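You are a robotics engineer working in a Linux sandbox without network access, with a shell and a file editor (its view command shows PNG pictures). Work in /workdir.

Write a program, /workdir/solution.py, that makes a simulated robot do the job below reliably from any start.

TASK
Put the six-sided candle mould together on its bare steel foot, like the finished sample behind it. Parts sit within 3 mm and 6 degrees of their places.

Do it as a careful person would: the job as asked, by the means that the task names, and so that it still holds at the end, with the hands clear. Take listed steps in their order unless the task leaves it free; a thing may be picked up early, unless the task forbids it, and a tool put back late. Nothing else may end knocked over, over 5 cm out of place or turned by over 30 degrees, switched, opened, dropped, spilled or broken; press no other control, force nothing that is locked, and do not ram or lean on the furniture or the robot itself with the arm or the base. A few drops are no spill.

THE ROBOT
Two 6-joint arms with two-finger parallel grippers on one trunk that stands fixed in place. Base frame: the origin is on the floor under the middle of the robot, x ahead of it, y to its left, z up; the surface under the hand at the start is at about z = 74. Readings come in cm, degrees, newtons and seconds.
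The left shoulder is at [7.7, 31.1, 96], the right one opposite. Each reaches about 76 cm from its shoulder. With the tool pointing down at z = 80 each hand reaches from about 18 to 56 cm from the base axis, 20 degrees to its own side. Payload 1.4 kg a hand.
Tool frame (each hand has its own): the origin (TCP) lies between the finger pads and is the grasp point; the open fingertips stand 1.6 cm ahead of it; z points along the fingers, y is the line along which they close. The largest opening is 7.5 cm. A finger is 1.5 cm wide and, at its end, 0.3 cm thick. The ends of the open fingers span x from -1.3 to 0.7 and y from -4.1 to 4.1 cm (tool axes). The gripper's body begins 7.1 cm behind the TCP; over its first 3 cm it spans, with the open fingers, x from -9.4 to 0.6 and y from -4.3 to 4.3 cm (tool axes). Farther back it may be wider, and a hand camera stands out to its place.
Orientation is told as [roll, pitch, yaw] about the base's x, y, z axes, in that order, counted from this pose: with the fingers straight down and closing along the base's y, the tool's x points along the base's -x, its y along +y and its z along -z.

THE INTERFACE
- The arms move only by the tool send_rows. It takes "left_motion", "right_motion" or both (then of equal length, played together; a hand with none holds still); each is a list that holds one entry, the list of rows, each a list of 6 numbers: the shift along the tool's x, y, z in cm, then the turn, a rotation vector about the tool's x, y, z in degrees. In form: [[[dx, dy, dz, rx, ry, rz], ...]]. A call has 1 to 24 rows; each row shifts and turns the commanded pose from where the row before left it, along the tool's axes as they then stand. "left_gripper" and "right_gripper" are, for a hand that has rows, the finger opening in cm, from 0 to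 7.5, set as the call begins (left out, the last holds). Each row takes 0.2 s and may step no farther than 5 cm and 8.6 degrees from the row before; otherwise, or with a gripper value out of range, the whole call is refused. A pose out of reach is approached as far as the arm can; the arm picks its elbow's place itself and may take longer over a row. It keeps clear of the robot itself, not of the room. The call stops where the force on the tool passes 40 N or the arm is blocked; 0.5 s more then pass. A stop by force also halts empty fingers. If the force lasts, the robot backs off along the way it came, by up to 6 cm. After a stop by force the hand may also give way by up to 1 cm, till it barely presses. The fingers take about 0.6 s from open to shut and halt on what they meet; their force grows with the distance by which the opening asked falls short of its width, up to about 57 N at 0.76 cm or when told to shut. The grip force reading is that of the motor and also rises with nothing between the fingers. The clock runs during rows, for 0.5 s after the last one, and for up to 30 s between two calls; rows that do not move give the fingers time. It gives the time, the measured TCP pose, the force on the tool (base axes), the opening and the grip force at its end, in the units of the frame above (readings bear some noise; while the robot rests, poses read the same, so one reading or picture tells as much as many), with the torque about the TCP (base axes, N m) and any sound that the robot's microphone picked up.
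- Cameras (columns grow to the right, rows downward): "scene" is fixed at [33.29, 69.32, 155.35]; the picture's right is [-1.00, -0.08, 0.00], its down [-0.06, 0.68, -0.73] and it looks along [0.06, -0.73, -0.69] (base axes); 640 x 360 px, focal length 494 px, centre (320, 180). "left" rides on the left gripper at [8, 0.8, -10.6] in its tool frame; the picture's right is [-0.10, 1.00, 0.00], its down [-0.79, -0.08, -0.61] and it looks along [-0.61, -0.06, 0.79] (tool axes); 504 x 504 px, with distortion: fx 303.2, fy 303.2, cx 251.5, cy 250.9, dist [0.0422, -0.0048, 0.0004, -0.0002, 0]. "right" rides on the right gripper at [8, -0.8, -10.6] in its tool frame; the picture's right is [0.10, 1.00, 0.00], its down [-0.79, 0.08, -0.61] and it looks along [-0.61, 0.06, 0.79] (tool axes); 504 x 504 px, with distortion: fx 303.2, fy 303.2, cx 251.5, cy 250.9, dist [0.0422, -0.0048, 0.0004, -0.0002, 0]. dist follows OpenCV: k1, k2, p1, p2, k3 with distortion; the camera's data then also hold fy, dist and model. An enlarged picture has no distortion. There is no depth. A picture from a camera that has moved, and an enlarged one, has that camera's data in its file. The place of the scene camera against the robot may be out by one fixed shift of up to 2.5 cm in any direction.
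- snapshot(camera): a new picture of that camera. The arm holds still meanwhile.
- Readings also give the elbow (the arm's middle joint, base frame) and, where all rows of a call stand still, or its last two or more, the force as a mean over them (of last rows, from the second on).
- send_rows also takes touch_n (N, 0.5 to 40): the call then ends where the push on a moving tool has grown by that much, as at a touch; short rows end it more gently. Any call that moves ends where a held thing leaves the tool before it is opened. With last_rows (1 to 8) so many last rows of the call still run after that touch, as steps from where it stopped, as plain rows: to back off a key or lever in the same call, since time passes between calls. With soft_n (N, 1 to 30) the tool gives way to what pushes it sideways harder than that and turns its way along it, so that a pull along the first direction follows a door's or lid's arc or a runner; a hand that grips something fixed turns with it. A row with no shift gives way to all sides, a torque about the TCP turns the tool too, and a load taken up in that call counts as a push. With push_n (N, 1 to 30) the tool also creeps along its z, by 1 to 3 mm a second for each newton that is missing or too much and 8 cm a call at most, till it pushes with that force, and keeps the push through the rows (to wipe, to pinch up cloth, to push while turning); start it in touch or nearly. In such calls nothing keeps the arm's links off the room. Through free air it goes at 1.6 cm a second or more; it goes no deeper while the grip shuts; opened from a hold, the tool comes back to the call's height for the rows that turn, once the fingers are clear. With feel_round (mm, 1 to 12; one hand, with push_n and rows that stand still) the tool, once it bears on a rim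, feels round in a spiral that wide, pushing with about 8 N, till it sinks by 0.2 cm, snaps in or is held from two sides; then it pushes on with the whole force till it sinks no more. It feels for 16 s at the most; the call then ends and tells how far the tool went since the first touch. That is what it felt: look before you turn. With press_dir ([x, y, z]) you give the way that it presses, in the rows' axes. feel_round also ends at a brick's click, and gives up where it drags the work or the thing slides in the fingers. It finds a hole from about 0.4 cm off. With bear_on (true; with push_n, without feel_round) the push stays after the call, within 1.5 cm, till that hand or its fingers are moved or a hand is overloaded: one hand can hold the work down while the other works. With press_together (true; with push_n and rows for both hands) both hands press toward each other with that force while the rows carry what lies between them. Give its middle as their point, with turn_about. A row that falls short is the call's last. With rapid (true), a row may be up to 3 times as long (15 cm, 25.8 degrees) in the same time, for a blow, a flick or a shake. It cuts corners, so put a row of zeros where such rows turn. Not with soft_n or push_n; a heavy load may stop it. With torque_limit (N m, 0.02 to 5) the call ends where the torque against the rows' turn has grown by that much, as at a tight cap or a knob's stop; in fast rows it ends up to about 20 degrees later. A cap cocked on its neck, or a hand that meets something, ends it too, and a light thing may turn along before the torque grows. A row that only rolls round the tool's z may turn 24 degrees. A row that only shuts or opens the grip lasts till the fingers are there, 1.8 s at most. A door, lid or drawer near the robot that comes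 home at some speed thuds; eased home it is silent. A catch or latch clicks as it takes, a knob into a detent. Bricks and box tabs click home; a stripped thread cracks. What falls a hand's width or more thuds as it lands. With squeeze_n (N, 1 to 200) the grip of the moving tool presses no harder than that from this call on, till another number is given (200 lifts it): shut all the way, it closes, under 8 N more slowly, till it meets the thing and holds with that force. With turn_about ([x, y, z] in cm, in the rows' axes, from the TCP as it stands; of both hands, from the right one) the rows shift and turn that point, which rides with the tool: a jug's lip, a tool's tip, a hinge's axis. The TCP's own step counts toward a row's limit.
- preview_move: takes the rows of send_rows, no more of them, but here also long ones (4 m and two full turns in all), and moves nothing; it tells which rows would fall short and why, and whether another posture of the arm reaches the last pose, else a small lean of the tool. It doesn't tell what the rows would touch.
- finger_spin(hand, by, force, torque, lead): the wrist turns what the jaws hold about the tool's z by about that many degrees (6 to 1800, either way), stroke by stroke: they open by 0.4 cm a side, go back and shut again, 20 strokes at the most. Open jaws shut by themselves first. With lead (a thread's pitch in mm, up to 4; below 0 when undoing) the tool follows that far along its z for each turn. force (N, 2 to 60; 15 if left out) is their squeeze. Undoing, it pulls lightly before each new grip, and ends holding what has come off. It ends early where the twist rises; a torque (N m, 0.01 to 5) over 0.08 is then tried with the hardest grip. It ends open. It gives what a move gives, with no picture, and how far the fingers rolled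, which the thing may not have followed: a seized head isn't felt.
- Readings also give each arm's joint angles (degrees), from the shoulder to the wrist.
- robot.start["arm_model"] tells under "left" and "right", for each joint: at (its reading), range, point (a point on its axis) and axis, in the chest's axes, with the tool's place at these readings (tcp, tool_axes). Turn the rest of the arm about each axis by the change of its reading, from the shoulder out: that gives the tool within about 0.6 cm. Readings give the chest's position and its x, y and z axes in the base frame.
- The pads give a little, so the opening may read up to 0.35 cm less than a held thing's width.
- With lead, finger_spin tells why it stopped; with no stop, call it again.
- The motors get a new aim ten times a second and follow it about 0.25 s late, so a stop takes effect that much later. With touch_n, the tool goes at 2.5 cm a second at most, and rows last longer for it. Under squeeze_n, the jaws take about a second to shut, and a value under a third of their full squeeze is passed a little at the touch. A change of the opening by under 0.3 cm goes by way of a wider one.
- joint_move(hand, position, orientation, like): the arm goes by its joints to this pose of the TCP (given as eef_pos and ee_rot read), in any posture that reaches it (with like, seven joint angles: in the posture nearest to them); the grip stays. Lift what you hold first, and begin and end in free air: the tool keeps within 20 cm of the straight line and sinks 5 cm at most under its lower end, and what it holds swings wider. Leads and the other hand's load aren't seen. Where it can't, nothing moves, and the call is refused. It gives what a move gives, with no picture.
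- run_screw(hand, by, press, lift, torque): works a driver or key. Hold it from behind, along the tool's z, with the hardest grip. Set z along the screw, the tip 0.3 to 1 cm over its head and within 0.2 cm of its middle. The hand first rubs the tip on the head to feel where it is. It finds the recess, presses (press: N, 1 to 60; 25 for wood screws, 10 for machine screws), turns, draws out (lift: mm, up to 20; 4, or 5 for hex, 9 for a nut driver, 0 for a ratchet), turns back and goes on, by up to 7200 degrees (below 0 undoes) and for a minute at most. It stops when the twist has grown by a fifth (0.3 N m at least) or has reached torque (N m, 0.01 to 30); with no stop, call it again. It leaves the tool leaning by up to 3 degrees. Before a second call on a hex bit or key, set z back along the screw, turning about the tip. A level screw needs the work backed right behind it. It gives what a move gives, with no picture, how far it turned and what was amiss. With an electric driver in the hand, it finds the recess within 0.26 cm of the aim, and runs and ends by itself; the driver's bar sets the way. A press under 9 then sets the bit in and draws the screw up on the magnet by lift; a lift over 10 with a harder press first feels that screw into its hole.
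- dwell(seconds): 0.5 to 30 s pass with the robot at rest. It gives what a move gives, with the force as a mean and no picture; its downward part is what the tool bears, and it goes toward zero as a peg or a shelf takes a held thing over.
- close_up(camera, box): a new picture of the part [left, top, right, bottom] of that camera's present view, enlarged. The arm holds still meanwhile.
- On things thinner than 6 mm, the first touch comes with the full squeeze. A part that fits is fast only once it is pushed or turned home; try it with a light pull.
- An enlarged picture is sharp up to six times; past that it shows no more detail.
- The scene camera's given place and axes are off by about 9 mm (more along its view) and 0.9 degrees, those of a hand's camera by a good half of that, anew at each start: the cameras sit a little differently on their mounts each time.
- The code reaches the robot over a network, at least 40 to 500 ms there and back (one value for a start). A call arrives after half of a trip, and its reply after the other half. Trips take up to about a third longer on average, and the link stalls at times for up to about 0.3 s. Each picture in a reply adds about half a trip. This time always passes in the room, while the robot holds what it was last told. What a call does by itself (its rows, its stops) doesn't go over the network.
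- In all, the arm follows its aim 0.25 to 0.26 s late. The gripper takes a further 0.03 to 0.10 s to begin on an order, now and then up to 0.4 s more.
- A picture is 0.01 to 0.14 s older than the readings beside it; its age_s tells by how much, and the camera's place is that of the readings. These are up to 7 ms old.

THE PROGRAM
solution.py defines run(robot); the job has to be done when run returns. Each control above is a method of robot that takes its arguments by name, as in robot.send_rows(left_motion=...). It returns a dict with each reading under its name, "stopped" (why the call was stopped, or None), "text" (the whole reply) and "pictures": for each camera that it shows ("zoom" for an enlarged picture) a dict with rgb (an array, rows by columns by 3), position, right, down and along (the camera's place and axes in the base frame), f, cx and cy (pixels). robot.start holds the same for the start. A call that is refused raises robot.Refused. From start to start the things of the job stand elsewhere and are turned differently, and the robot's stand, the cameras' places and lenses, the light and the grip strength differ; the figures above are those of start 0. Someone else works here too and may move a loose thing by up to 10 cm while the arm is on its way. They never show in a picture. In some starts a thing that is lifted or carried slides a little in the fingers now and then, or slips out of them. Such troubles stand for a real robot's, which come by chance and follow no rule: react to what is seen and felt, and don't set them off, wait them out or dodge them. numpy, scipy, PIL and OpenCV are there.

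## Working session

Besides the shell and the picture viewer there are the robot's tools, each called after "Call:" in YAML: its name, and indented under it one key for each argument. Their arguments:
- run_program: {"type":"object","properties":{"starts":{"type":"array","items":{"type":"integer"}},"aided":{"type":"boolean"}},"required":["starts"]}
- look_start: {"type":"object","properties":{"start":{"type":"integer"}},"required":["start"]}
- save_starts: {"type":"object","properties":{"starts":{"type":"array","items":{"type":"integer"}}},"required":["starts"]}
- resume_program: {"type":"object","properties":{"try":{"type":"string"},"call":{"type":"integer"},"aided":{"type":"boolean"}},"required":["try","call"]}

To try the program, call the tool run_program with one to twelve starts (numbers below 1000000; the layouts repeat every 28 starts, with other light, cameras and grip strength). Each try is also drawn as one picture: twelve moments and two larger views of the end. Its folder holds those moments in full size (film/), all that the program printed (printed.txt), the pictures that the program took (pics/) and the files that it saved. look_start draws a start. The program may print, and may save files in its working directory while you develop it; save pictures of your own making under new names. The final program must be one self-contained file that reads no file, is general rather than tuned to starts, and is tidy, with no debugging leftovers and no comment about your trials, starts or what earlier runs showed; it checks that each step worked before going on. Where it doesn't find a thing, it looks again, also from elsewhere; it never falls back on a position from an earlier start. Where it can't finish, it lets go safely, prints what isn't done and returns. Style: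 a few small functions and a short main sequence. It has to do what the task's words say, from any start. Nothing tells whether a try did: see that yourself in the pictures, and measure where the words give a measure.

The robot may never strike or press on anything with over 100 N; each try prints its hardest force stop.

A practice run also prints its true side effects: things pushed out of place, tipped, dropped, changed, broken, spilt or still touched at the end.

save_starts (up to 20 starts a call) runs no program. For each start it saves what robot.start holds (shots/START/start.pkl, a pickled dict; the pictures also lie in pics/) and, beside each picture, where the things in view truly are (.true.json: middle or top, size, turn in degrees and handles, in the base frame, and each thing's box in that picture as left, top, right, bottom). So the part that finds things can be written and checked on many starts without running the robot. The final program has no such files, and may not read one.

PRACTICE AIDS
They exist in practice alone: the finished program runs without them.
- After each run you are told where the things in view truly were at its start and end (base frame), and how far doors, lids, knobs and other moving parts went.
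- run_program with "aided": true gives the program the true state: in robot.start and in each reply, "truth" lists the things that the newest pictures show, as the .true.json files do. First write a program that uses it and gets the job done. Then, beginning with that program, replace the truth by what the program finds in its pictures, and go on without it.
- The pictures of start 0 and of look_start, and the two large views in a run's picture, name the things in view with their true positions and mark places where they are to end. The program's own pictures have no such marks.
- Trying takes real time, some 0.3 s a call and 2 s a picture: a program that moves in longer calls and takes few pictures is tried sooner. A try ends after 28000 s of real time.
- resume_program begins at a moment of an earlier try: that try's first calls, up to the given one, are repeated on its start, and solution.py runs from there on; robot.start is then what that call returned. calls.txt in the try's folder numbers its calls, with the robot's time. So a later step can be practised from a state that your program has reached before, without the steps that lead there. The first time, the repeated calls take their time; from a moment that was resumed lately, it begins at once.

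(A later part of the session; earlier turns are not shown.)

Call:
run_program:
  starts: [1,3,7,8,9,11,12,15,16,18,24,10]
  aided: true

```text
start 1: the program ran to its end; ended at 334 s after 79 calls; force stops 0; side effects: none; picture: runs/023_start1/film.png
truly, at the start (base frame, cm): brass wick pin middle [51.3, -18.0, 80.7], turned -125.0 degrees; clear mould half middle [50.6, 8.1, 78.2], turned -91.0 degrees; clear mould half middle [56.5, 6.4, 78.2], turned 79.0 degrees; red collar middle [38.4, -3.5, 74.7], turned 58.0 degrees; black centring cap middle [54.5, -33.1, 74.8], turned 8.0 degrees; short amber wall middle [30.7, 53.0, 77.0], turned -90.0 degrees; short amber wall middle [34.9, 53.0, 77.0], turned -90.0 degrees; long amber wall middle [39.1, 53.0, 77.0], turned -90.0 degrees; wall rest middle [37.0, 53.0, 74.9], turned -90.0 degrees; long amber wall middle [43.3, 53.0, 77.0], turned -90.0 degrees; pin block middle [51.4, -18.1, 75.3], turned -125.0 degrees; mould foot middle [50.0, -6.0, 75.4], turned -90.0 degrees; glass dome middle [52.0, -50.0, 83.1], turned -90.0 degrees; green stem holder middle [39.0, -56.0, 75.6], turned -90.0 degrees
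truly, at the end (base frame, cm): brass wick pin middle [51.3, -18.0, 80.7], turned -125.0 degrees; clear mould half middle [45.2, 8.4, 75.3], turned -92.0 degrees; clear mould half middle [56.5, 6.4, 78.2], turned 79.0 degrees; red collar middle [38.4, -3.5, 74.7], turned 58.0 degrees; black centring cap middle [54.5, -33.1, 74.8], turned 8.0 degrees; short amber wall middle [30.7, 53.0, 77.0], turned -90.0 degrees; short amber wall middle [34.9, 53.0, 77.0], turned -90.0 degrees; long amber wall middle [39.1, 53.0, 77.0], turned -90.0 degrees; glass dome middle [52.0, -50.0, 83.1], turned -90.0 degrees; pin block middle [51.4, -18.1, 75.3], turned -125.0 degrees; wall rest middle [37.0, 53.0, 74.9], turned -90.0 degrees; long amber wall middle [43.3, 53.0, 77.0], turned -90.0 degrees; green stem holder middle [39.0, -56.0, 75.6], turned -90.0 degrees; mould foot middle [50.0, -6.0, 75.4], turned -90.0 degrees
forced drop ('half', 0, 'lift')
the arm stopped: the thing left the tool
no grasp fits the second half
no grasp fits the second half
no grasp fits the second half
no grasp fits the second half
no grasp fits the second half
no grasp fits the second half
no grasp fits the second half
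no grasp fits the second half
no grasp fits the second half
Not fitted: first half, second half, collar, wick pin, cap
calls 79 fits 120 real 892 cpu 243

start 3: the program ran to its end; ended at 429 s after 107 calls; force stops 0; side effects: none; picture: runs/023_start3/film.png
truly, at the start (base frame, cm): brass wick pin middle [43.6, -7.8, 80.7], turned -87.0 degrees; clear mould half middle [35.7, 20.6, 78.2], turned 154.0 degrees; clear mould half middle [46.0, 16.6, 78.2], turned 141.0 degrees; red collar middle [59.1, -13.1, 74.7], turned -22.0 degrees; black centring cap middle [32.3, 5.8, 74.8], turned -114.0 degrees; green stem holder middle [34.0, -46.0, 75.6], turned -90.0 degrees; glass dome middle [47.0, -40.0, 83.1], turned -90.0 degrees; mould foot middle [45.0, 4.0, 75.4], turned -90.0 degrees; walnut base middle [45.0, -60.0, 75.3], turned -90.0 degrees; pin block middle [43.7, -7.9, 75.3], turned -87.0 degrees; finished sample middle [62.5, 6.0, 81.9], turned -90.0 degrees; leaflet middle [63.4, -63.0, 88.8], turned -90.0 degrees
truly, at the end (base frame, cm): brass wick pin middle [43.6, -7.8, 80.7], turned -87.0 degrees; clear mould half middle [33.3, 14.3, 75.9], turned 101.0 degrees; clear mould half middle [46.0, 16.6, 78.2], turned 141.0 degrees; red collar middle [59.1, -13.1, 74.7], turned -22.0 degrees; black centring cap middle [32.3, 5.5, 74.8], turned -114.0 degrees; glass dome middle [47.0, -40.0, 83.1], turned -90.0 degrees; green stem holder middle [34.0, -46.0, 75.6], turned -90.0 degrees; pin block middle [43.7, -7.9, 75.3], turned -87.0 degrees; mould foot middle [45.0, 4.0, 75.4], turned -90.0 degrees; short amber wall middle [25.7, 63.0, 77.0], turned -90.0 degrees; short amber wall middle [29.9, 63.0, 77.0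], turned -90.0 degrees; long amber wall middle [34.1, 63.0, 77.0], turned -90.0 degrees
forced drop ('half', 0, 'swing')
the arm stopped: the thing left the tool
no grasp fits the second half
no grasp fits the second half
no grasp fits the second half
no grasp fits the second half
no grasp fits the second half
no grasp fits the second half
no grasp fits the second half
no grasp fits the second half
no grasp fits the second half
Not fitted: first half, second half, collar, wick pin, cap
calls 107 fits 199 real 1056 cpu 279

start 7: the program ran to its end; ended at 2380 s after 561 calls; force stops 0; side effects: none; picture: runs/023_start7/film.png
truly, at the start (base frame, cm): brass wick pin middle [54.9, -14.5, 80.7], turned -78.0 degrees; clear mould half middle [30.8, -6.3, 78.2], turned -71.0 degrees; clear mould half middle [41.4, 10.0, 78.2], turned 29.0 degrees; red collar middle [43.6, -20.1, 74.7], turned 115.0 degrees; black centring cap middle [42.3, -32.7, 74.8], turned -49.0 degrees; glass dome middle [47.0, -50.0, 83.1], turned -90.0 degrees; mould foot middle [45.0, -6.0, 75.4], turned -90.0 degrees; pin block middle [55.1, -14.6, 75.3], turned -78.0 degrees; green stem holder middle [34.0, -56.0, 75.6], turned -90.0 degrees; finished sample middle [62.5, -4.0, 81.9], turned -90.0 degrees
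truly, at the end (base frame, cm): brass wick pin middle [55.2, -14.8, 80.7], turned -78.0 degrees; clear mould half middle [52.5, -8.3, 75.8], turned -167.0 degrees; clear mould half middle [41.4, 10.0, 78.2], turned 29.0 degrees; red collar middle [43.6, -20.1, 74.7], turned 115.0 degrees; black centring cap middle [42.3, -32.7, 74.8], turned -49.0 degrees; glass dome middle [47.0, -50.0, 83.1], turned -90.0 degrees; short amber wall middle [25.7, 53.0, 77.0], turned -90.0 degrees; short amber wall middle [29.9, 53.0, 77.0], turned -90.0 degrees; long amber wall middle [34.1, 53.0, 77.0], turned -90.0 degrees; long amber wall middle [38.3, 53.0, 77.0], turned -90.0 degrees; wall rest middle [32.0, 53.0, 74.9], turned -90.0 degrees; mould foot middle [45.0, -6.0, 75.4], turned -90.0 degrees; green stem holder middle [34.0, -56.0, 75.6], turned -90.0 degrees; pin block middle [55.1, -14.6, 75.3], turned -79.0 degrees
forced drop ('half', 0, 'gate')
the arm stopped: the thing left the tool
no grasp fits the first half
no grasp fits the first half
no grasp fits the first half
no grasp fits the first half
not found: first half
no grasp fits the first half
no grasp fits the first half
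no grasp fits the first half
no grasp fits the first half
Not fitted: first half, second half, collar, wick pin, cap
calls 561 fits 1453 real 3763 cpu 1535

start 8: the program ran to its end; ended at 703 s after 329 calls; force stops 0; side effects: none; picture: runs/023_start8/film.png
truly, at the start (base frame, cm): brass wick pin middle [49.5, -9.7, 80.7], turned -102.0 degrees; clear mould half middle [37.8, 13.4, 78.2], turned -104.0 degrees; clear mould half middle [57.5, -6.6, 78.2], turned 178.0 degrees; red collar middle [45.7, 16.1, 74.7], turned 131.0 degrees; black centring cap middle [35.5, 2.4, 74.8], turned 3.0 degrees; pin block middle [49.7, -9.8, 75.3], turned -102.0 degrees; mould foot middle [50.0, 4.0, 75.4], turned -90.0 degrees; glass dome middle [52.0, -40.0, 83.1], turned -90.0 degrees; green stem holder middle [39.0, -46.0, 75.6], turned -90.0 degrees; finished sample middle [67.5, 6.0, 81.9], turned -90.0 degrees
truly, at the end (base frame, cm): brass wick pin middle [50.0, 4.0, 80.6], turned -93.0 degrees; clear mould half middle [51.3, 4.0, 80.0], turned -90.0 degrees; clear mould half middle [48.7, 4.0, 80.0], turned 90.0 degrees; red collar middle [50.0, 4.0, 80.5], turned 90.0 degrees; black centring cap middle [50.0, 4.0, 84.2], turned 30.0 degrees; glass dome middle [52.0, -40.0, 83.1], turned -90.0 degrees; green stem holder middle [39.0, -46.0, 75.6], turned -90.0 degrees; pin block middle [49.5, -10.0, 75.3], turned -102.0 degrees; mould foot middle [50.0, 4.0, 75.4], turned -90.0 degrees; short amber wall middle [30.7, 63.0, 77.0], turned -90.0 degrees
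the collar is no longer where it was
forced drop ('collar', 0, 'lift')
the arm stopped: the thing left the tool
The mould is together.
calls 329 fits 268 real 1142 cpu 114

start 9: the program ran to its end; ended at 607 s after 293 calls; force stops 0; side effects: none; picture: runs/023_start9/film.png
truly, at the start (base frame, cm): brass wick pin middle [59.4, -9.0, 80.7], turned -87.0 degrees; clear mould half middle [46.2, 9.6, 78.2], turned 83.0 degrees; clear mould half middle [37.2, 11.0, 78.2], turned 157.0 degrees; red collar middle [47.2, -17.4, 74.7], turned -91.0 degrees; black centring cap middle [33.9, 2.5, 74.8], turned 1.0 degrees; mould foot middle [45.0, -1.0, 75.4], turned -90.0 degrees; finished sample middle [62.5, 1.0, 81.9], turned -90.0 degrees; glass dome middle [47.0, -45.0, 83.1], turned -90.0 degrees; pin block middle [59.6, -9.1, 75.3], turned -87.0 degrees
truly, at the end (base frame, cm): brass wick pin middle [45.0, -1.0, 80.6], turned -78.0 degrees; clear mould half middle [43.7, -1.0, 80.0], turned 90.0 degrees; clear mould half middle [46.3, -1.0, 80.0], turned -90.0 degrees; red collar middle [45.0, -1.0, 80.5], turned -30.0 degrees; black centring cap middle [45.0, -1.0, 84.2], turned 30.0 degrees; glass dome middle [47.0, -45.0, 83.1], turned -90.0 degrees; short amber wall middle [25.7, 58.0, 77.0], turned -90.0 degrees; short amber wall middle [29.9, 58.0, 77.0], turned -90.0 degrees; long amber wall middle [34.1, 58.0, 77.0], turned -90.0 degrees; long amber wall middle [38.3, 58.0, 77.0], turned -90.0 degrees; wall rest middle [32.0, 58.0, 74.9], turned -90.0 degrees; mould foot middle [45.0, -1.0, 75.4], turned -90.0 degrees
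forced drop ('collar', 0, 'swing')
the arm stopped: the thing left the tool
The mould is together.
calls 293 fits 234 real 1017 cpu 103

start 11: the program ran to its end; ended at 1611 s after 633 calls; force stops 0; side effects: none; picture: runs/023_start11/film.png
truly, at the start (base frame, cm): brass wick pin middle [46.9, -14.4, 80.7], turned -82.0 degrees; clear mould half middle [29.7, -20.7, 78.2], turned 64.0 degrees; clear mould half middle [39.4, 15.6, 78.2], turned -13.0 degrees; red collar middle [38.4, -20.0, 74.7], turned 46.0 degrees; black centring cap middle [29.4, -6.3, 74.8], turned -128.0 degrees; pin block middle [47.1, -14.5, 75.3], turned -82.0 degrees; mould foot middle [45.0, -1.0, 75.4], turned -90.0 degrees; glass dome middle [47.0, -45.0, 83.1], turned -90.0 degrees; finished sample middle [62.5, 1.0, 81.9], turned -90.0 degrees
truly, at the end (base frame, cm): brass wick pin middle [46.9, -14.4, 80.7], turned -82.0 degrees; clear mould half middle [43.7, -1.0, 80.0], turned 91.0 degrees; clear mould half middle [46.3, -1.0, 80.0], turned -89.0 degrees; red collar middle [46.9, -2.2, 83.1], turned 70.0 degrees; black centring cap middle [29.4, -6.3, 74.8], turned -128.0 degrees; glass dome middle [47.0, -45.0, 83.1], turned -90.0 degrees; pin block middle [47.1, -14.5, 75.3], turned -82.0 degrees; short amber wall middle [25.7, 58.0, 77.0], turned -90.0 degrees; short amber wall middle [29.9, 58.0, 77.0], turned -90.0 degrees; long amber wall middle [34.1, 58.0, 77.0], turned -90.0 degrees; long amber wall middle [38.3, 58.0, 77.0], turned -90.0 degrees; wall rest middle [32.0, 58.0, 74.9], turned -90.0 degrees; mould foot middle [45.0, -1.0, 75.4], turned -90.0 degrees
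the collar is no longer where it was
forced drop ('collar', 0, 'gate')
the arm stopped: the thing left the tool
not found: collar
not found: collar
not found: collar
not found: collar
not found: collar
not found: collar
not found: collar
not found: collar
Not fitted: collar, wick pin, cap
calls 633 fits 151 real 1856 cpu 166

start 12: the program ran to its end; ended at 870 s after 401 calls; force stops 0; side effects: none; picture: runs/023_start12/film.png
truly, at the start (base frame, cm): brass wick pin middle [55.0, -17.4, 80.7], turned -87.0 degrees; clear mould half middle [39.2, 12.6, 78.2], turned 102.0 degrees; clear mould half middle [53.1, 6.7, 78.2], turned -65.0 degrees; red collar middle [37.0, -8.8, 74.7], turned -177.0 degrees; black centring cap middle [45.4, -19.9, 74.8], turned -104.0 degrees; short amber wall middle [30.7, 53.0, 77.0], turned -90.0 degrees; short amber wall middle [34.9, 53.0, 77.0], turned -90.0 degrees; long amber wall middle [39.1, 53.0, 77.0], turned -90.0 degrees; wall rest middle [37.0, 53.0, 74.9], turned -90.0 degrees; long amber wall middle [43.3, 53.0, 77.0], turned -90.0 degrees; mould foot middle [50.0, -6.0, 75.4], turned -90.0 degrees; pin block middle [55.1, -17.5, 75.3], turned -87.0 degrees
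truly, at the end (base frame, cm): brass wick pin middle [50.0, -6.0, 80.6], turned -56.0 degrees; clear mould half middle [48.8, -6.0, 80.0], turned 90.0 degrees; clear mould half middle [51.4, -6.0, 80.0], turned -90.0 degrees; red collar middle [50.1, -6.0, 80.5], turned -150.0 degrees; black centring cap middle [50.1, -6.0, 84.2], turned -90.0 degrees; short amber wall middle [30.7, 53.0, 77.0], turned -90.0 degrees; short amber wall middle [34.9, 53.0, 77.0], turned -90.0 degrees; long amber wall middle [39.1, 53.0, 77.0], turned -90.0 degrees; wall rest middle [37.0, 53.0, 74.9], turned -90.0 degrees; glass dome middle [52.0, -50.0, 83.1], turned -90.0 degrees; long amber wall middle [43.3, 53.0, 77.0], turned -90.0 degrees; pin block middle [54.8, -17.6, 75.3], turned -87.0 degrees; mould foot middle [50.0, -6.0, 75.4], turned -90.0 degrees; green stem holder middle [39.0, -56.0, 75.6], turned -90.0 degrees
the second half does not go in
forced drop ('pin', 0, 'lift')
the arm stopped: the thing left the tool
The mould is together.
calls 401 fits 369 real 1419 cpu 159

start 15: the program ran to its end; ended at 584 s after 224 calls; force stops 0; side effects: none; picture: runs/023_start15/film.png
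truly, at the start (base frame, cm): brass wick pin middle [52.9, -15.9, 80.7], turned -61.0 degrees; clear mould half middle [27.8, -7.4, 78.2], turned 22.0 degrees; clear mould half middle [29.8, 5.7, 78.2], turned -32.0 degrees; red collar middle [42.8, -24.1, 74.7], turned -28.0 degrees; black centring cap middle [30.0, -22.7, 74.8], turned 58.0 degrees; glass dome middle [42.0, -50.0, 83.1], turned -90.0 degrees; mould foot middle [40.0, -6.0, 75.4], turned -90.0 degrees; pin block middle [53.1, -15.9, 75.3], turned -61.0 degrees; green stem holder middle [29.0, -56.0, 75.6], turned -90.0 degrees; finished sample middle [57.5, -4.0, 81.9], turned -90.0 degrees
truly, at the end (base frame, cm): brass wick pin middle [42.9, -13.4, 74.2], turned 90.0 degrees; clear mould half middle [38.7, -5.9, 80.0], turned 90.0 degrees; clear mould half middle [41.3, -6.0, 80.0], turned -91.0 degrees; red collar middle [40.0, -5.9, 80.5], turned -31.0 degrees; black centring cap middle [30.0, -22.7, 74.8], turned 58.0 degrees; glass dome middle [42.0, -50.0, 83.1], turned -90.0 degrees; long amber wall middle [29.1, 53.0, 77.0], turned -90.0 degrees; short amber wall middle [24.9, 53.0, 77.0], turned -90.0 degrees; long amber wall middle [33.3, 53.0, 77.0], turned -90.0 degrees; short amber wall middle [20.7, 53.0, 77.0], turned -90.0 degrees; mould foot middle [40.0, -6.0, 75.4], turned -90.0 degrees; wall rest middle [27.0, 53.0, 74.9], turned -90.0 degrees; green stem holder middle [29.0, -56.0, 75.6], turned -90.0 degrees; pin block middle [53.0, -15.9, 75.3], turned -61.0 degrees
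forced drop ('pin', 0, 'swing')
the arm stopped: the thing left the tool
no grasp fits the wick pin
no grasp fits the wick pin
no grasp fits the wick pin
no grasp fits the wick pin
no grasp fits the wick pin
no grasp fits the wick pin
no grasp fits the wick pin
no grasp fits the wick pin
no grasp fits the wick pin
Not fitted: wick pin, cap
calls 224 fits 423 real 1062 cpu 173

start 16: the program ran to its end; ended at 609 s after 258 calls; force stops 0; side effects: none; picture: runs/023_start16/film.png
truly, at the start (base frame, cm): brass wick pin middle [51.7, -15.6, 80.7], turned -82.0 degrees; clear mould half middle [43.7, 10.9, 78.2], turned -50.0 degrees; clear mould half middle [43.5, -18.4, 78.2], turned 16.0 degrees; red collar middle [33.0, -15.6, 74.7], turned -105.0 degrees; black centring cap middle [50.5, -29.8, 74.8], turned -107.0 degrees; pin block middle [51.9, -15.6, 75.3], turned -82.0 degrees; mould foot middle [45.0, -6.0, 75.4], turned -90.0 degrees; glass dome middle [47.0, -50.0, 83.1], turned -90.0 degrees; green stem holder middle [34.0, -56.0, 75.6], turned -90.0 degrees; finished sample middle [62.5, -4.0, 81.9], turned -90.0 degrees
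truly, at the end (base frame, cm): brass wick pin middle [45.0, -6.0, 80.6], turned -79.0 degrees; clear mould half middle [46.3, -6.0, 80.0], turned -90.0 degrees; clear mould half middle [43.7, -6.0, 80.0], turned 90.0 degrees; red collar middle [45.0, -5.9, 80.5], turned -150.0 degrees; black centring cap middle [45.0, -5.9, 84.2], turned -90.0 degrees; short amber wall middle [25.7, 53.0, 77.0], turned -90.0 degrees; short amber wall middle [29.9, 53.0, 77.0], turned -90.0 degrees; long amber wall middle [34.1, 53.0, 77.0], turned -90.0 degrees; glass dome middle [47.0, -50.0, 83.1], turned -90.0 degrees; long amber wall middle [38.3, 53.0, 77.0], turned -90.0 degrees; wall rest middle [32.0, 53.0, 74.9], turned -90.0 degrees; pin block middle [51.7, -15.7, 75.3], turned -82.0 degrees; mould foot middle [45.0, -6.0, 75.4], turned -90.0 degrees; green stem holder middle [34.0, -56.0, 75.6], turned -90.0 degrees
the collar is no longer where it was
forced drop ('pin', 0, 'gate')
the arm stopped: the thing left the tool
The mould is together.
calls 258 fits 242 real 1004 cpu 104

start 18: the program ran to its end; ended at 746 s after 328 calls; force stops 0; side effects: none; picture: runs/023_start18/film.png
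truly, at the start (base frame, cm): brass wick pin middle [51.2, -14.3, 80.7], turned -117.0 degrees; clear mould half middle [41.5, 15.9, 78.2], turned -158.0 degrees; clear mould half middle [38.0, -6.8, 78.2], turned -131.0 degrees; red collar middle [39.8, -19.4, 74.7], turned -45.0 degrees; black centring cap middle [54.2, -21.7, 74.8], turned 176.0 degrees; pin block middle [51.3, -14.5, 75.3], turned -117.0 degrees; glass dome middle [52.0, -45.0, 83.1], turned -90.0 degrees; mould foot middle [50.0, -1.0, 75.4], turned -90.0 degrees; green stem holder middle [39.0, -51.0, 75.6], turned -90.0 degrees; finished sample middle [67.5, 1.0, 81.9], turned -90.0 degrees
truly, at the end (base frame, cm): brass wick pin middle [50.0, -1.0, 80.6], turned -107.0 degrees; clear mould half middle [48.7, -1.0, 80.0], turned 90.0 degrees; clear mould half middle [51.3, -1.0, 80.0], turned -90.0 degrees; red collar middle [49.9, -1.0, 80.5], turned -30.0 degrees; black centring cap middle [49.9, -1.0, 84.2], turned 150.0 degrees; glass dome middle [52.0, -45.0, 83.1], turned -90.0 degrees; green stem holder middle [39.0, -51.0, 75.6], turned -90.0 degrees; pin block middle [51.2, -14.5, 75.3], turned -117.0 degrees; short amber wall middle [30.7, 58.0, 77.0], turned -90.0 degrees; short amber wall middle [34.9, 58.0, 77.0], turned -90.0 degrees; long amber wall middle [39.1, 58.0, 77.0], turned -90.0 degrees; wall rest middle [37.0, 58.0, 74.9], turned -90.0 degrees; long amber wall middle [43.3, 58.0, 77.0], turned -90.0 degrees
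the collar is no longer where it was
forced drop ('cap', 0, 'lift')
the arm stopped: the thing left the tool
The mould is together.
calls 328 fits 286 real 1220 cpu 131

start 24: the program ran to its end; ended at 573 s after 271 calls; force stops 0; side effects: none; picture: runs/023_start24/film.png
truly, at the start (base frame, cm): brass wick pin middle [49.6, -16.4, 80.7], turned -73.0 degrees; clear mould half middle [38.1, 18.1, 78.2], turned 137.0 degrees; clear mould half middle [47.0, 12.5, 78.2], turned 92.0 degrees; red collar middle [27.1, 5.9, 74.7], turned -124.0 degrees; black centring cap middle [29.6, -12.1, 74.8], turned 157.0 degrees; mould foot middle [40.0, -1.0, 75.4], turned -90.0 degrees; pin block middle [49.8, -16.4, 75.3], turned -73.0 degrees; finished sample middle [57.5, 1.0, 81.9], turned -90.0 degrees; glass dome middle [42.0, -45.0, 83.1], turned -90.0 degrees
truly, at the end (base frame, cm): brass wick pin middle [40.0, -1.0, 80.6], turned -34.0 degrees; clear mould half middle [41.3, -1.0, 80.0], turned -90.0 degrees; clear mould half middle [38.7, -1.0, 80.0], turned 90.0 degrees; red collar middle [40.0, -1.0, 80.5], turned -90.0 degrees; black centring cap middle [40.0, -1.0, 84.2], turned 150.0 degrees; glass dome middle [42.0, -45.0, 83.1], turned -90.0 degrees; green stem holder middle [29.0, -51.0, 75.6], turned -90.0 degrees; pin block middle [49.6, -16.5, 75.3], turned -73.0 degrees; short amber wall middle [24.9, 58.0, 77.0], turned -90.0 degrees; long amber wall middle [29.1, 58.0, 77.0], turned -90.0 degrees; short amber wall middle [20.7, 58.0, 77.0], turned -90.0 degrees; long amber wall middle [33.3, 58.0, 77.0], turned -90.0 degrees; mould foot middle [40.0, -1.0, 75.4], turned -90.0 degrees; wall rest middle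 [27.0, 58.0, 74.9], turned -90.0 degrees
forced drop ('cap', 0, 'swing')
the arm stopped: the thing left the tool
The mould is together.
calls 271 fits 218 real 980 cpu 107

start 10: the program ran to its end; ended at 1035 s after 362 calls; force stops 0; side effects: none; picture: runs/023_start10/film.png
truly, at the start (base frame, cm): brass wick pin middle [55.1, -8.7, 80.7], turned -62.0 degrees; clear mould half middle [43.5, 20.1, 78.2], turned -1.0 degrees; clear mould half middle [55.8, 15.5, 78.2], turned 26.0 degrees; red collar middle [44.7, -6.7, 74.7], turned 84.0 degrees; black centring cap middle [46.4, -20.6, 74.8], turned -59.0 degrees; short amber wall middle [35.7, 63.0, 77.0], turned -90.0 degrees; short amber wall middle [39.9, 63.0, 77.0], turned -90.0 degrees; pin block middle [55.3, -8.7, 75.3], turned -62.0 degrees; long amber wall middle [44.1, 63.0, 77.0], turned -90.0 degrees; wall rest middle [42.0, 63.0, 74.9], turned -90.0 degrees; long amber wall middle [48.3, 63.0, 77.0], turned -90.0 degrees; mould foot middle [55.0, 4.0, 75.4], turned -90.0 degrees; glass dome middle [57.0, -40.0, 83.1], turned -90.0 degrees; green stem holder middle [44.0, -46.0, 75.6], turned -90.0 degrees
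truly, at the end (base frame, cm): brass wick pin middle [55.1, -8.7, 80.7], turned -62.0 degrees; clear mould half middle [56.4, 4.0, 80.0], turned -90.0 degrees; clear mould half middle [48.8, 23.7, 75.3], turned 98.0 degrees; red collar middle [44.7, -6.7, 74.7], turned 84.0 degrees; black centring cap middle [46.4, -20.6, 74.8], turned -59.0 degrees; pin block middle [55.3, -8.7, 75.3], turned -62.0 degrees; short amber wall middle [35.7, 63.0, 77.0], turned -90.0 degrees
forced drop ('half', 1, 'swing')
the arm stopped: the thing left the tool
the first half is no longer where it was
the first half is no longer where it was
the first half is no longer where it was
the first half is no longer where it was
the first half is no longer where it was
the first half is no longer where it was
the first half is no longer where it was
the first half is no longer where it was
Not fitted: first half, collar, wick pin, cap
calls 362 fits 289 real 1613 cpu 296
```

```bash
cd /workdir; n=$(grep 'sink False' runs/023_start12/trace.txt | head -1 | awk '{print $1}'); grep 'sink False\|< next_move\|put_down' runs/023_start12/trace.txt | cut -c1-150; ./tr 023 12 $((n-30)) $((n+25)) | grep -v 'mould m\|half m' | cut -c1-150
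```

```text
  37   89.4  < next_move first half left cost 1.1 final True q=[-28.  40.  90.  18. -12. -17.] idx 37 pitch 36
  71  160.2  < next_move second half right cost 0.5 final True q=[54. 55. 62. 38.  7.  9.] idx 4 pitch 29
 115  253.6   < sink False
 137  300.3   < sink False
 156  340.4   < sink False
 178  386.6   < sink False
 180  393.1   > put_down  right [43.8   4.54 74.  ]
 193  427.8  < next_move second half right cost 0.1 final True q=[46. 49. 70. 42.  7. 13.] idx 3 pitch 22
 229  517.4  < next_move collar right cost 0.3 final True q=[ 36.  34. 116.  15.  13.  30.] idx 4 pitch 22
 282  623.6  < next_move wick pin right cost 0.9 final True q=[14. 42. 77. 36. -0. -7.] idx 12 pitch 29
 304  667.8  < next_move wick pin right cost 0.9 final True q=[18. 41. 77. 37. 12. 13.] idx 4 pitch 30
 343  748.0  < next_move cap right cost 0.2 final True q=[ 14.  38. 109.  14.   1.  -3.] idx 4 pitch 22
 85 196.3 < line miss [0.11 0.14 0.2 ] 0.4
 87 199.6 < fingers 0.18
 88 202.2 < line miss [-0.07 -0.03 -0.24] 0.3
 88 202.2 < pick opening 0.18
 88 202.2 > recheck 
 88 202.2 > insert right [0. 0. 1.8]
 88 202.2 > travel right [47.42 -4.08 88.55]
 90 207.2 < line miss [-0.14 -0.08 0.04] 0.3
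 91 207.2 TRUTH ('half', [45.8, -6.4, 83.7], 91.0, 1)
 92 207.2 < observe [ 0.4 -2.92 5.48 -0.16 -0.82 0.38]
 93 210.8 < line miss [-0.02 -0.15 -0.05] 0.4
 93 210.8 > align right [-0. -0.12 3.4 ]
 94 212.7 < line miss [-0.1 -0.13 -0. ] 0.3
 95 217.2 < settle miss [-0.2 -0.04 -0.13] 0.4
 96 217.2 TRUTH ('half', [48.4, -6.2, 81.5], 90.0, 0)
 97 217.2 < observe [ 0.14 -0.35 3.22 -0.13 0.16 0.17]
 98 223.3 < settle miss [0.05 0.04 0.3 ] 0.2
 99 223.3 TRUTH ('half', [48.7, -6.0, 81.9], 90.0, 0)
 100 223.3 < observe [-0.04 -0.01 3.72 0.27 -0.06 0.02]
 101 229.7 < settle miss [ 0.04 -0.16 -0.24] 0.2
 102 229.7 TRUTH ('half', [48.6, -6.2, 81.4], 90.0, 0) ('half', [51.4, -6.0, 80.0], -90.0, 0)
 103 229.7 < observe [ 0.17 -0.15 3.14 -0.1 -0.04 0.12]
 104 235.8 < settle miss [ 0.06 0.09 -0.11] 0.2
 105 235.8 TRUTH ('half', [48.7, -5.9, 81.6], 90.0, 0)
 106 235.8 < observe [-0.07 -0.04 3.32 0.04 -0.08 0.21]
 106 235.8 > sink right [0. 0. 1.8] 1.60 0.00
 107 241.2 < line miss [-0.04 0.05 0.71] 0.1
 108 241.2 TRUTH ('half', [48.7, -5.9, 80.7], 90.0, 0)
 109 241.2 < observe [-0.08 -0. 2.43 0.07 -0. 0.38]
 110 247.4 < settle miss [-0.08 0.12 0.87] 0.7
 111 247.4 TRUTH ('half', [48.7, -6.0, 80.6], 90.0, 0)
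 112 247.4 < observe [-0.04 0.03 2.41 0.57 -0.02 -0.23]
 113 253.6 < settle miss [ 0.02 -0.01 0.82] 0.4
 114 253.6 TRUTH ('half', [48.7, -5.9, 80.6], 90.0, 0) ('half', [51.4, -6.0, 80.1], -90.0, 0)
 115 253.6 < observe [-0.03 0.05 2.4 0.46 -0.06 0. ]
 115 253.6 < sink False
 115 253.6 > align right [-0. -0.12 3.4 ]
 116 257.2 < line miss [ 0.08 0.06 -0.63] 0.1
 117 261.8 < settle miss [ 0.11 0.07 -0.89] 0.1
 118 261.8 TRUTH ('half', [48.7, -6.0, 80.7], 90.0, 1)
 119 261.8 < observe [-0.03 -0.01 2.47 -0.21 -0.02 -0.19]
 120 268.2 < settle miss [-0.01 -0.02 -0.72] 0.6
 121 268.2 TRUTH ('half', [48.6, -6.1, 80.9], 90.0, 1)
 122 268.2 < observe [ 0.06 -0.2 2.66 -0.8 -0.15 0.36]
 123 274.6 < settle miss [-0.22 -0.17 -0.48] 0.6
 124 274.6 TRUTH ('half', [48.3, -6.1, 81.2], 89.0, 1)
 125 274.6 < observe [ 0.18 -0.45 2.91 -0.51 -0.33 -0.42]
 126 281.6 < settle miss [0.06 0.06 0.04] 0.1
 127 281.6 TRUTH ('half', [48.7, -6.0, 81.7], 90.0, 0)
 128 281.6 < observe [-0.03 -0.04 3.44 0.18 -0.19 -0.1 ]
 128 281.6 > sink right [0. 0. 1.8] 1.60 0.00
 129 287.3 < line miss [-0.01 -0.04 0.66] 0.6
 131 287.3 < observe [-0.07 0.01 2.38 0.51 0.11 0.15]
 132 293.8 < settle miss [-0.05 0.12 0.87] 0.4
 133 293.8 TRUTH ('half', [51.4, -6.0, 80.1], -90.0, 1)
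 134 293.8 < observe [-0.05 0.03 2.4 0.43 0.11 0.23]
 135 300.3 < settle miss [-0.01 0.09 0.78] 0.4
 136 300.3 TRUTH ('half', [48.8, -5.9, 80.6], 90.0, 0)
 137 300.3 < observe [-0.04 0.03 2.38 0.32 -0.11 0.16]
 137 300.3 < sink False
 137 300.3 > align right [-0. -0.12 3.4 ]
 138 304.3 < line miss [ 0.1 0.01 -0.69] 0.1
 139 308.8 < settle miss [ 0.06 -0.01 -0.88] 0.3
 140 308.8 TRUTH ('half', [48.7, -5.9, 80.8], 90.0, 1)
```

```bash
cd /workdir; ls; wc -l src/*; cat src/80_work.py
```

```text
dev
lay.py
mont.py
pics
runs
shots
solution.py
src
src_v1
src_v2
start0
tr
   89 src/10_geom.py
  174 src/20_shapes.py
  203 src/30_vision.py
   48 src/40_kin.py
  129 src/50_arm.py
  146 src/60_bench.py
  142 src/65_find.py
  158 src/70_plan.py
  316 src/80_work.py
 1405 total


# ---------------------------------------------------------------- picking

SQUEEZE = 40


def locate(bench, arm, part):
    """Renews the pose of a part that may be off by a few centimetres."""
    thing = bench.block if part is bench.pin and bench.over(part, bench.block) else part
    T = still_there(bench, arm, thing)
    if T is None:
        lose(bench, part)
        raise Trouble(f'the {part.name} is no longer where it was')
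    if thing is part:
        part.T = T
    else:
        thing.T, part.T = T, pose(part.T[:3, :3], T[:3, 3] + (0, 0, PIN_IN_BLOCK))


def measure(bench, arm, part):
    """Renews the pose of a part right before the fingers."""
    view = bench.view(arm, part.corners, part)
    T, match = track(part.shape, part.T, [view], 1.5, (0.3, 0.7))
    if match < FAIR_MATCH:
        lose(bench, part)
        raise Trouble(f'the {part.name} is no longer where it was')
    part.T = T


def stand_off(bench, arm, part, T):
    """A pose turned like T from which the camera sees the whole of a part."""
    sight, room = T[:3, :3] @ rot('y', -16) @ (0, 0, 1), bench.clearance(arm)
    for distance in (24, 27, 30, 34, 38):
        goal = pose(T[:3, :3], part.middle - distance * sight - T[:3, :3] @ arm.mount[:3, 3])
        if arm.spare(goal) > 3 and room(goal) > 2 and bench.route(arm, goal):
            return goal
    return raised(T, 5.5)


def pick(bench, arm, part, grasp):
    bench.park(bench.other(arm))
    if abs(arm.opening - grasp.opening) > 0.3:
        arm.fingers(grasp.opening)
    bench.travel(arm, stand_off(bench, arm, part, part.T @ grasp.pose))
    locate(bench, arm, part)
    hover = part.corners[:, 2].max() - apply(part.T @ grasp.pose, FINGER_PLATE)[:, 2].min() + 0.8
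    bench.travel(arm, raised(part.T @ grasp.pose, hover + 2))
    measure(bench, arm, part)
    arm.line(raised(part.T @ grasp.pose, hover))
    for attempt in range(4):
        arm.settle(raised(part.T @ grasp.pose, hover))
        measure(bench, arm, part)
        miss = twist(inv(raised(part.T @ grasp.pose, hover)) @ arm.tool)
        if np.abs(miss[:2]).max() < 0.13 + 0.03 * attempt and np.abs(miss[3:]).max() < 1:
            break
    for allowed in (0.1, 0.45):
        arm.line(part.T @ grasp.pose, 0.25)
        measure(bench, arm, part)
        if arm.tool[2, 3] < (part.T @ grasp.pose)[2, 3] + allowed:
            break
    else:
        arm.rise(hover)
        raise Trouble(f'the fingers do not get down to the {part.name}')
    lift = headroom(bench, part)
    arm.load, arm.grip = part, inv(arm.tool) @ part.T
    arm.fingers(0, SQUEEZE)
    if not grasp.width - 0.5 < arm.opening < grasp.width + 0.4:
        let_go(bench, arm, grasp.opening)
        lose(bench, part)
        raise Trouble(f'the grip on the {part.name} is not as it should be')
    arm.rise(lift)


def let_go(bench, arm, opening):
    """Opens the fingers and takes them straight up, clear of what they held."""
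    part = arm.load
    top = max(thing.corners[:, 2].max() for thing in bench.known() if thing is part or bench.over(thing, part))
    arm.load = None
    arm.fingers(min(opening, OPEN))
    arm.rise(top + 2.5 - apply(arm.tool, FINGER_PLATE)[:, 2].min())


def put_down(bench, arm, target):
    """Sets the held part on the table."""
    part = arm.load
    bench.travel(arm, raised(target, 3) @ inv(arm.grip))
    T, match = track(part.shape, arm.tool @ arm.grip, [bench.view(arm, part.corners, part)], 3)
    if match > FAIR_MATCH:
        arm.grip = inv(arm.tool) @ T
    arm.line(raised(target, 1.5) @ inv(arm.grip))
    arm.settle(raised(target, 1.5) @ inv(arm.grip))
    arm.line(raised(target, -0.5) @ inv(arm.grip), 0.15)
    let_go(bench, arm, arm.opening + 2)
    part.T = target


# ---------------------------------------------------------------- fitting parts to the mould

def mould(bench):
    """The shape of the foot with what sits on it, and those things; the pin may lean and is left out."""
    fitted = [part for part in bench.seated() if part is not bench.pin]
    return Shape('pale', FOOT.at(np.eye(4)), *[part.shape.at(part.seat) for part in fitted]), [bench.foot, *fitted]


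def watch(bench, arm, points):
    """Views from both hands in one frame: that in which the working arm sees the mould."""
    shape, things = mould(bench)
    points = np.r_[apply(bench.foot.T, shape.corners), points]
    own = bench.view(arm, points, *things)
    T, match = track(shape, bench.foot.T, [own], 0.7)
    if match < FAIR_MATCH:
        raise Trouble('the mould is not seen where it was')
    bench.foot.T = T
    second = bench.view(bench.other(arm), points, *things)
    U, match = track(shape, T, [second], 1.0, (1.0, 2.0))
    return [own, second.moved(T @ inv(U))] if match > GOOD_MATCH else [own]


def sight(bench, views, part):
    """A part's pose and match in views that watch has given."""
    for view in views:
        view.blockers = bench.blockers(part)
    return track(part.shape, part.T, views, 2.0, (0.4, 1.0))


def observe(bench, arm):
    """The pose of the held part on the foot."""
    part = arm.load
    T, match = sight(bench, watch(bench, arm, apply(arm.tool @ arm.grip, part.shape.corners)), part)
    if match < FAIR_MATCH:
        raise Trouble(f'the {part.name} is not seen in the hand')
    arm.grip = inv(arm.tool) @ T
    return inv(bench.foot.T) @ T


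def carrying(bench, arm, place):
    """The tool pose that brings the held part to a pose on the foot."""
    return bench.foot.T @ place @ inv(arm.grip)


def align(bench, arm, place):
    """Brings the held part to a pose on the foot, by sight."""
    arm.line(carrying(bench, arm, place), 0.6)
    for attempt in range(6):
        arm.settle(carrying(bench, arm, place))
        miss = twist(inv(place) @ observe(bench, arm))
        if np.linalg.norm(miss[:2]) < 0.08 + 0.02 * attempt and abs(miss[2]) < 0.3 and np.abs(miss[3:]).max() < 1.2:
            return


def sink(bench, arm, seat, height, lowest):
    """Lowers the held part toward its seat, step by step. False if it catches."""
    while height > lowest + 0.01:
        height = lowest if height - lowest < 1.7 else height - 1.3
        target = raised(seat, height)
        arm.line(carrying(bench, arm, raised(target, -0.15 * (height == 0))), 0.15)
        for attempt in range(3):
            miss = twist(inv(target) @ observe(bench, arm))
            if miss[2] < (0.35 if height else 0.13) and np.abs(miss[3:]).max() < 3.5:
                break
            if attempt == 2:
                return False
            arm.settle(carrying(bench, arm, raised(target, -0.25)), 0.8)
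    return True


def gate(bench, arm, seat):
    """A pose near the mould at which the camera sees both it and the held part."""
    shape, room = arm.load.shape, bench.clearance(arm)
    T = carrying(bench, arm, approach(bench, shape, seat, 2.4))
    ahead, points = unit(np.cross(T[:3, 1], (0, 0, 1))), apply(bench.foot.T, mould(bench)[0].corners)
    options = {back: shift(*-ahead * back) @ T for back in range(0, 1 if shape is HALF else 20, 2)}
    merits = {back: min(arm.frame(U).shows(points).mean(), 0.85) - back / 100 for back, U in options.items()
              if back == 0 or (arm.spare(U) > 4 and room(U) > 2)}
    return options[max(merits, key=merits.get)]


def stages(bench, shape, seat):
    """The poses at which a part is aligned before an opening, each with the height to which it then sinks."""
    if shape is PIN:
        return [(raised(seat, BOSS - PIN_SEAT + 0.6), 0.35)]
    if shape is CAP:
        tip = apply(bench.pin.seat, (0, 0, PIN_LONG))
        return [(shift(*tip[:2]) @ approach(bench, CAP, seat, 0.4), CAP_SKIRT + 0.5), (raised(seat, CAP_SKIRT + 0.5), 0)]
    return [(approach(bench, shape, seat, 0.5), 0)]


def insert(bench, arm, seat):
    part, shape = arm.load, arm.load.shape
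    bench.travel(arm, gate(bench, arm, seat))
    observe(bench, arm)
    arm.line(carrying(bench, arm, approach(bench, shape, seat, 1.5)))
    for _ in range(4):
        for station, lowest in stages(bench, shape, seat):
            align(bench, arm, station)
            if not sink(bench, arm, seat, station[2, 3] - seat[2, 3], lowest):
                break
        else:
            let_go(bench, arm, arm.opening + 1.6)
            part.seat = seat
            return
    raise Trouble(f'the {part.name} does not go in')


def astray(bench, arm, parts):
    """Those of some parts on the foot that are not seen in their places, each with its pose or None."""
    views, found = watch(bench, arm, np.concatenate([part.corners for part in bench.known() if part in parts])), {}
    for part in parts:
        T, match = sight(bench, views, part)
        seat = inv(bench.foot.T) @ T
        ideal = part.shape.alike(seats(part.shape, 180 * (part.seat[0, 0] < 0 and part.shape is HALF))[0], seat)
        distance, angle = apart(ideal @ shift(*part.shape.middle), seat @ shift(*part.shape.middle))
        if part is bench.pin:
            distance, angle = distance / 2, tilt(seat)
        if match < FAIR_MATCH or distance > 0.25 or angle > 4.5:
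            found[part] = T if match > GOOD_MATCH else None
        elif part is bench.pin:
            part.seat = seat
    return found


def verify(bench, arm, parts):
    """Makes sure that some parts sit in their places; what seems amiss is looked at again from elsewhere."""
    found = astray(bench, arm, parts)
    for swerve in (30, -30):
        if found and bench.visit(arm, bench.foot.T[:3, 3] + (0, 0, 6), 32, swerve):
            found = astray(bench, arm, list(found))
    for part, T in found.items():
        part.lose()
        part.T = T
    if found:
        raise Trouble('not in place: ' + ', '.join(part.name for part in found))


# ---------------------------------------------------------------- the job

ROUNDS = 10


def carry_out(bench, move):
    arm, part = move.arm, move.part
    pick(bench, arm, part, grasps(part.shape)[move.index])
    recheck(bench)
    if move.final:
        insert(bench, arm, move.target)
        touched = {HALF: bench.halves, CAP: [bench.pin, part]}.get(part.shape, [part])
        verify(bench, arm, [each for each in touched if each.seat is not None])
    else:
        put_down(bench, arm, move.target)


def free_hand(bench, arm):
    """Empties a hand after a trouble: the pin is left standing in the mould, another part on the table."""
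    bench.known()
    part, arm.load = arm.load, None
    arm.fingers(0, SQUEEZE)
    if arm.opening < SHUT:
        lose(bench, part)
        return
    arm.load = part
    arm.rise(headroom(bench, part))
    if part is bench.pin:
        place = PIN.alike(shift(z=BOSS + 0.3), inv(bench.foot.T) @ part.T)
        bench.travel(arm, carrying(bench, arm, raised(place, HALF_TALL + 1.7)))
        arm.line(carrying(bench, arm, place), 0.4)
        let_go(bench, arm, 2.0)
    else:
        R = np.eye(3) if part.T[2, 2] > 0.7 else part.T[:3, :3]
        spots = [T for T in free_spots(bench, part, R) if arm.spare(T @ inv(arm.grip)) > 8]
        spots.sort(key=lambda T: np.abs(arm.solve(T @ inv(arm.grip)) - arm.joints).sum())
        room = bench.clearance(arm)
        target = next((T for T in spots if room(raised(T, 3) @ inv(arm.grip)) > 2), None)
        if target is None:
            raise Trouble(f'there is no room to set the {part.name} down')
        put_down(bench, arm, target)
    part.lose()


def free_hands(bench):
    for arm in bench.arms:
        if arm.load:
            free_hand(bench, arm)


def assemble(bench):
    """Works on from whatever state the table is in until the mould is whole."""
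    free_hands(bench)
    if not bench.calibrated:
        calibrate(bench)
    for _ in range(2 * len(bench.parts)):
        if len(bench.seated()) < len(bench.parts):
            survey(bench)
            carry_out(bench, next_move(bench))


def attempt(robot, step, *arguments):
    """Runs a step; False, with the reason printed, if it has not worked."""
    try:
        step(*arguments)
        return True
    except (Trouble, robot.Refused) as trouble:
        print(trouble)
        return False


def run(robot):
    bench = Bench(robot)
    for _ in range(ROUNDS):
        if attempt(robot, assemble, bench) and len(bench.seated()) == len(bench.parts):
            break
    attempt(robot, free_hands, bench)
    for arm in bench.arms:
        attempt(robot, bench.park, arm)
    undone = [part.name for part in bench.parts if part.seat is None]
    print('Not fitted: ' + ', '.join(undone) if undone else 'The mould is together.')
```

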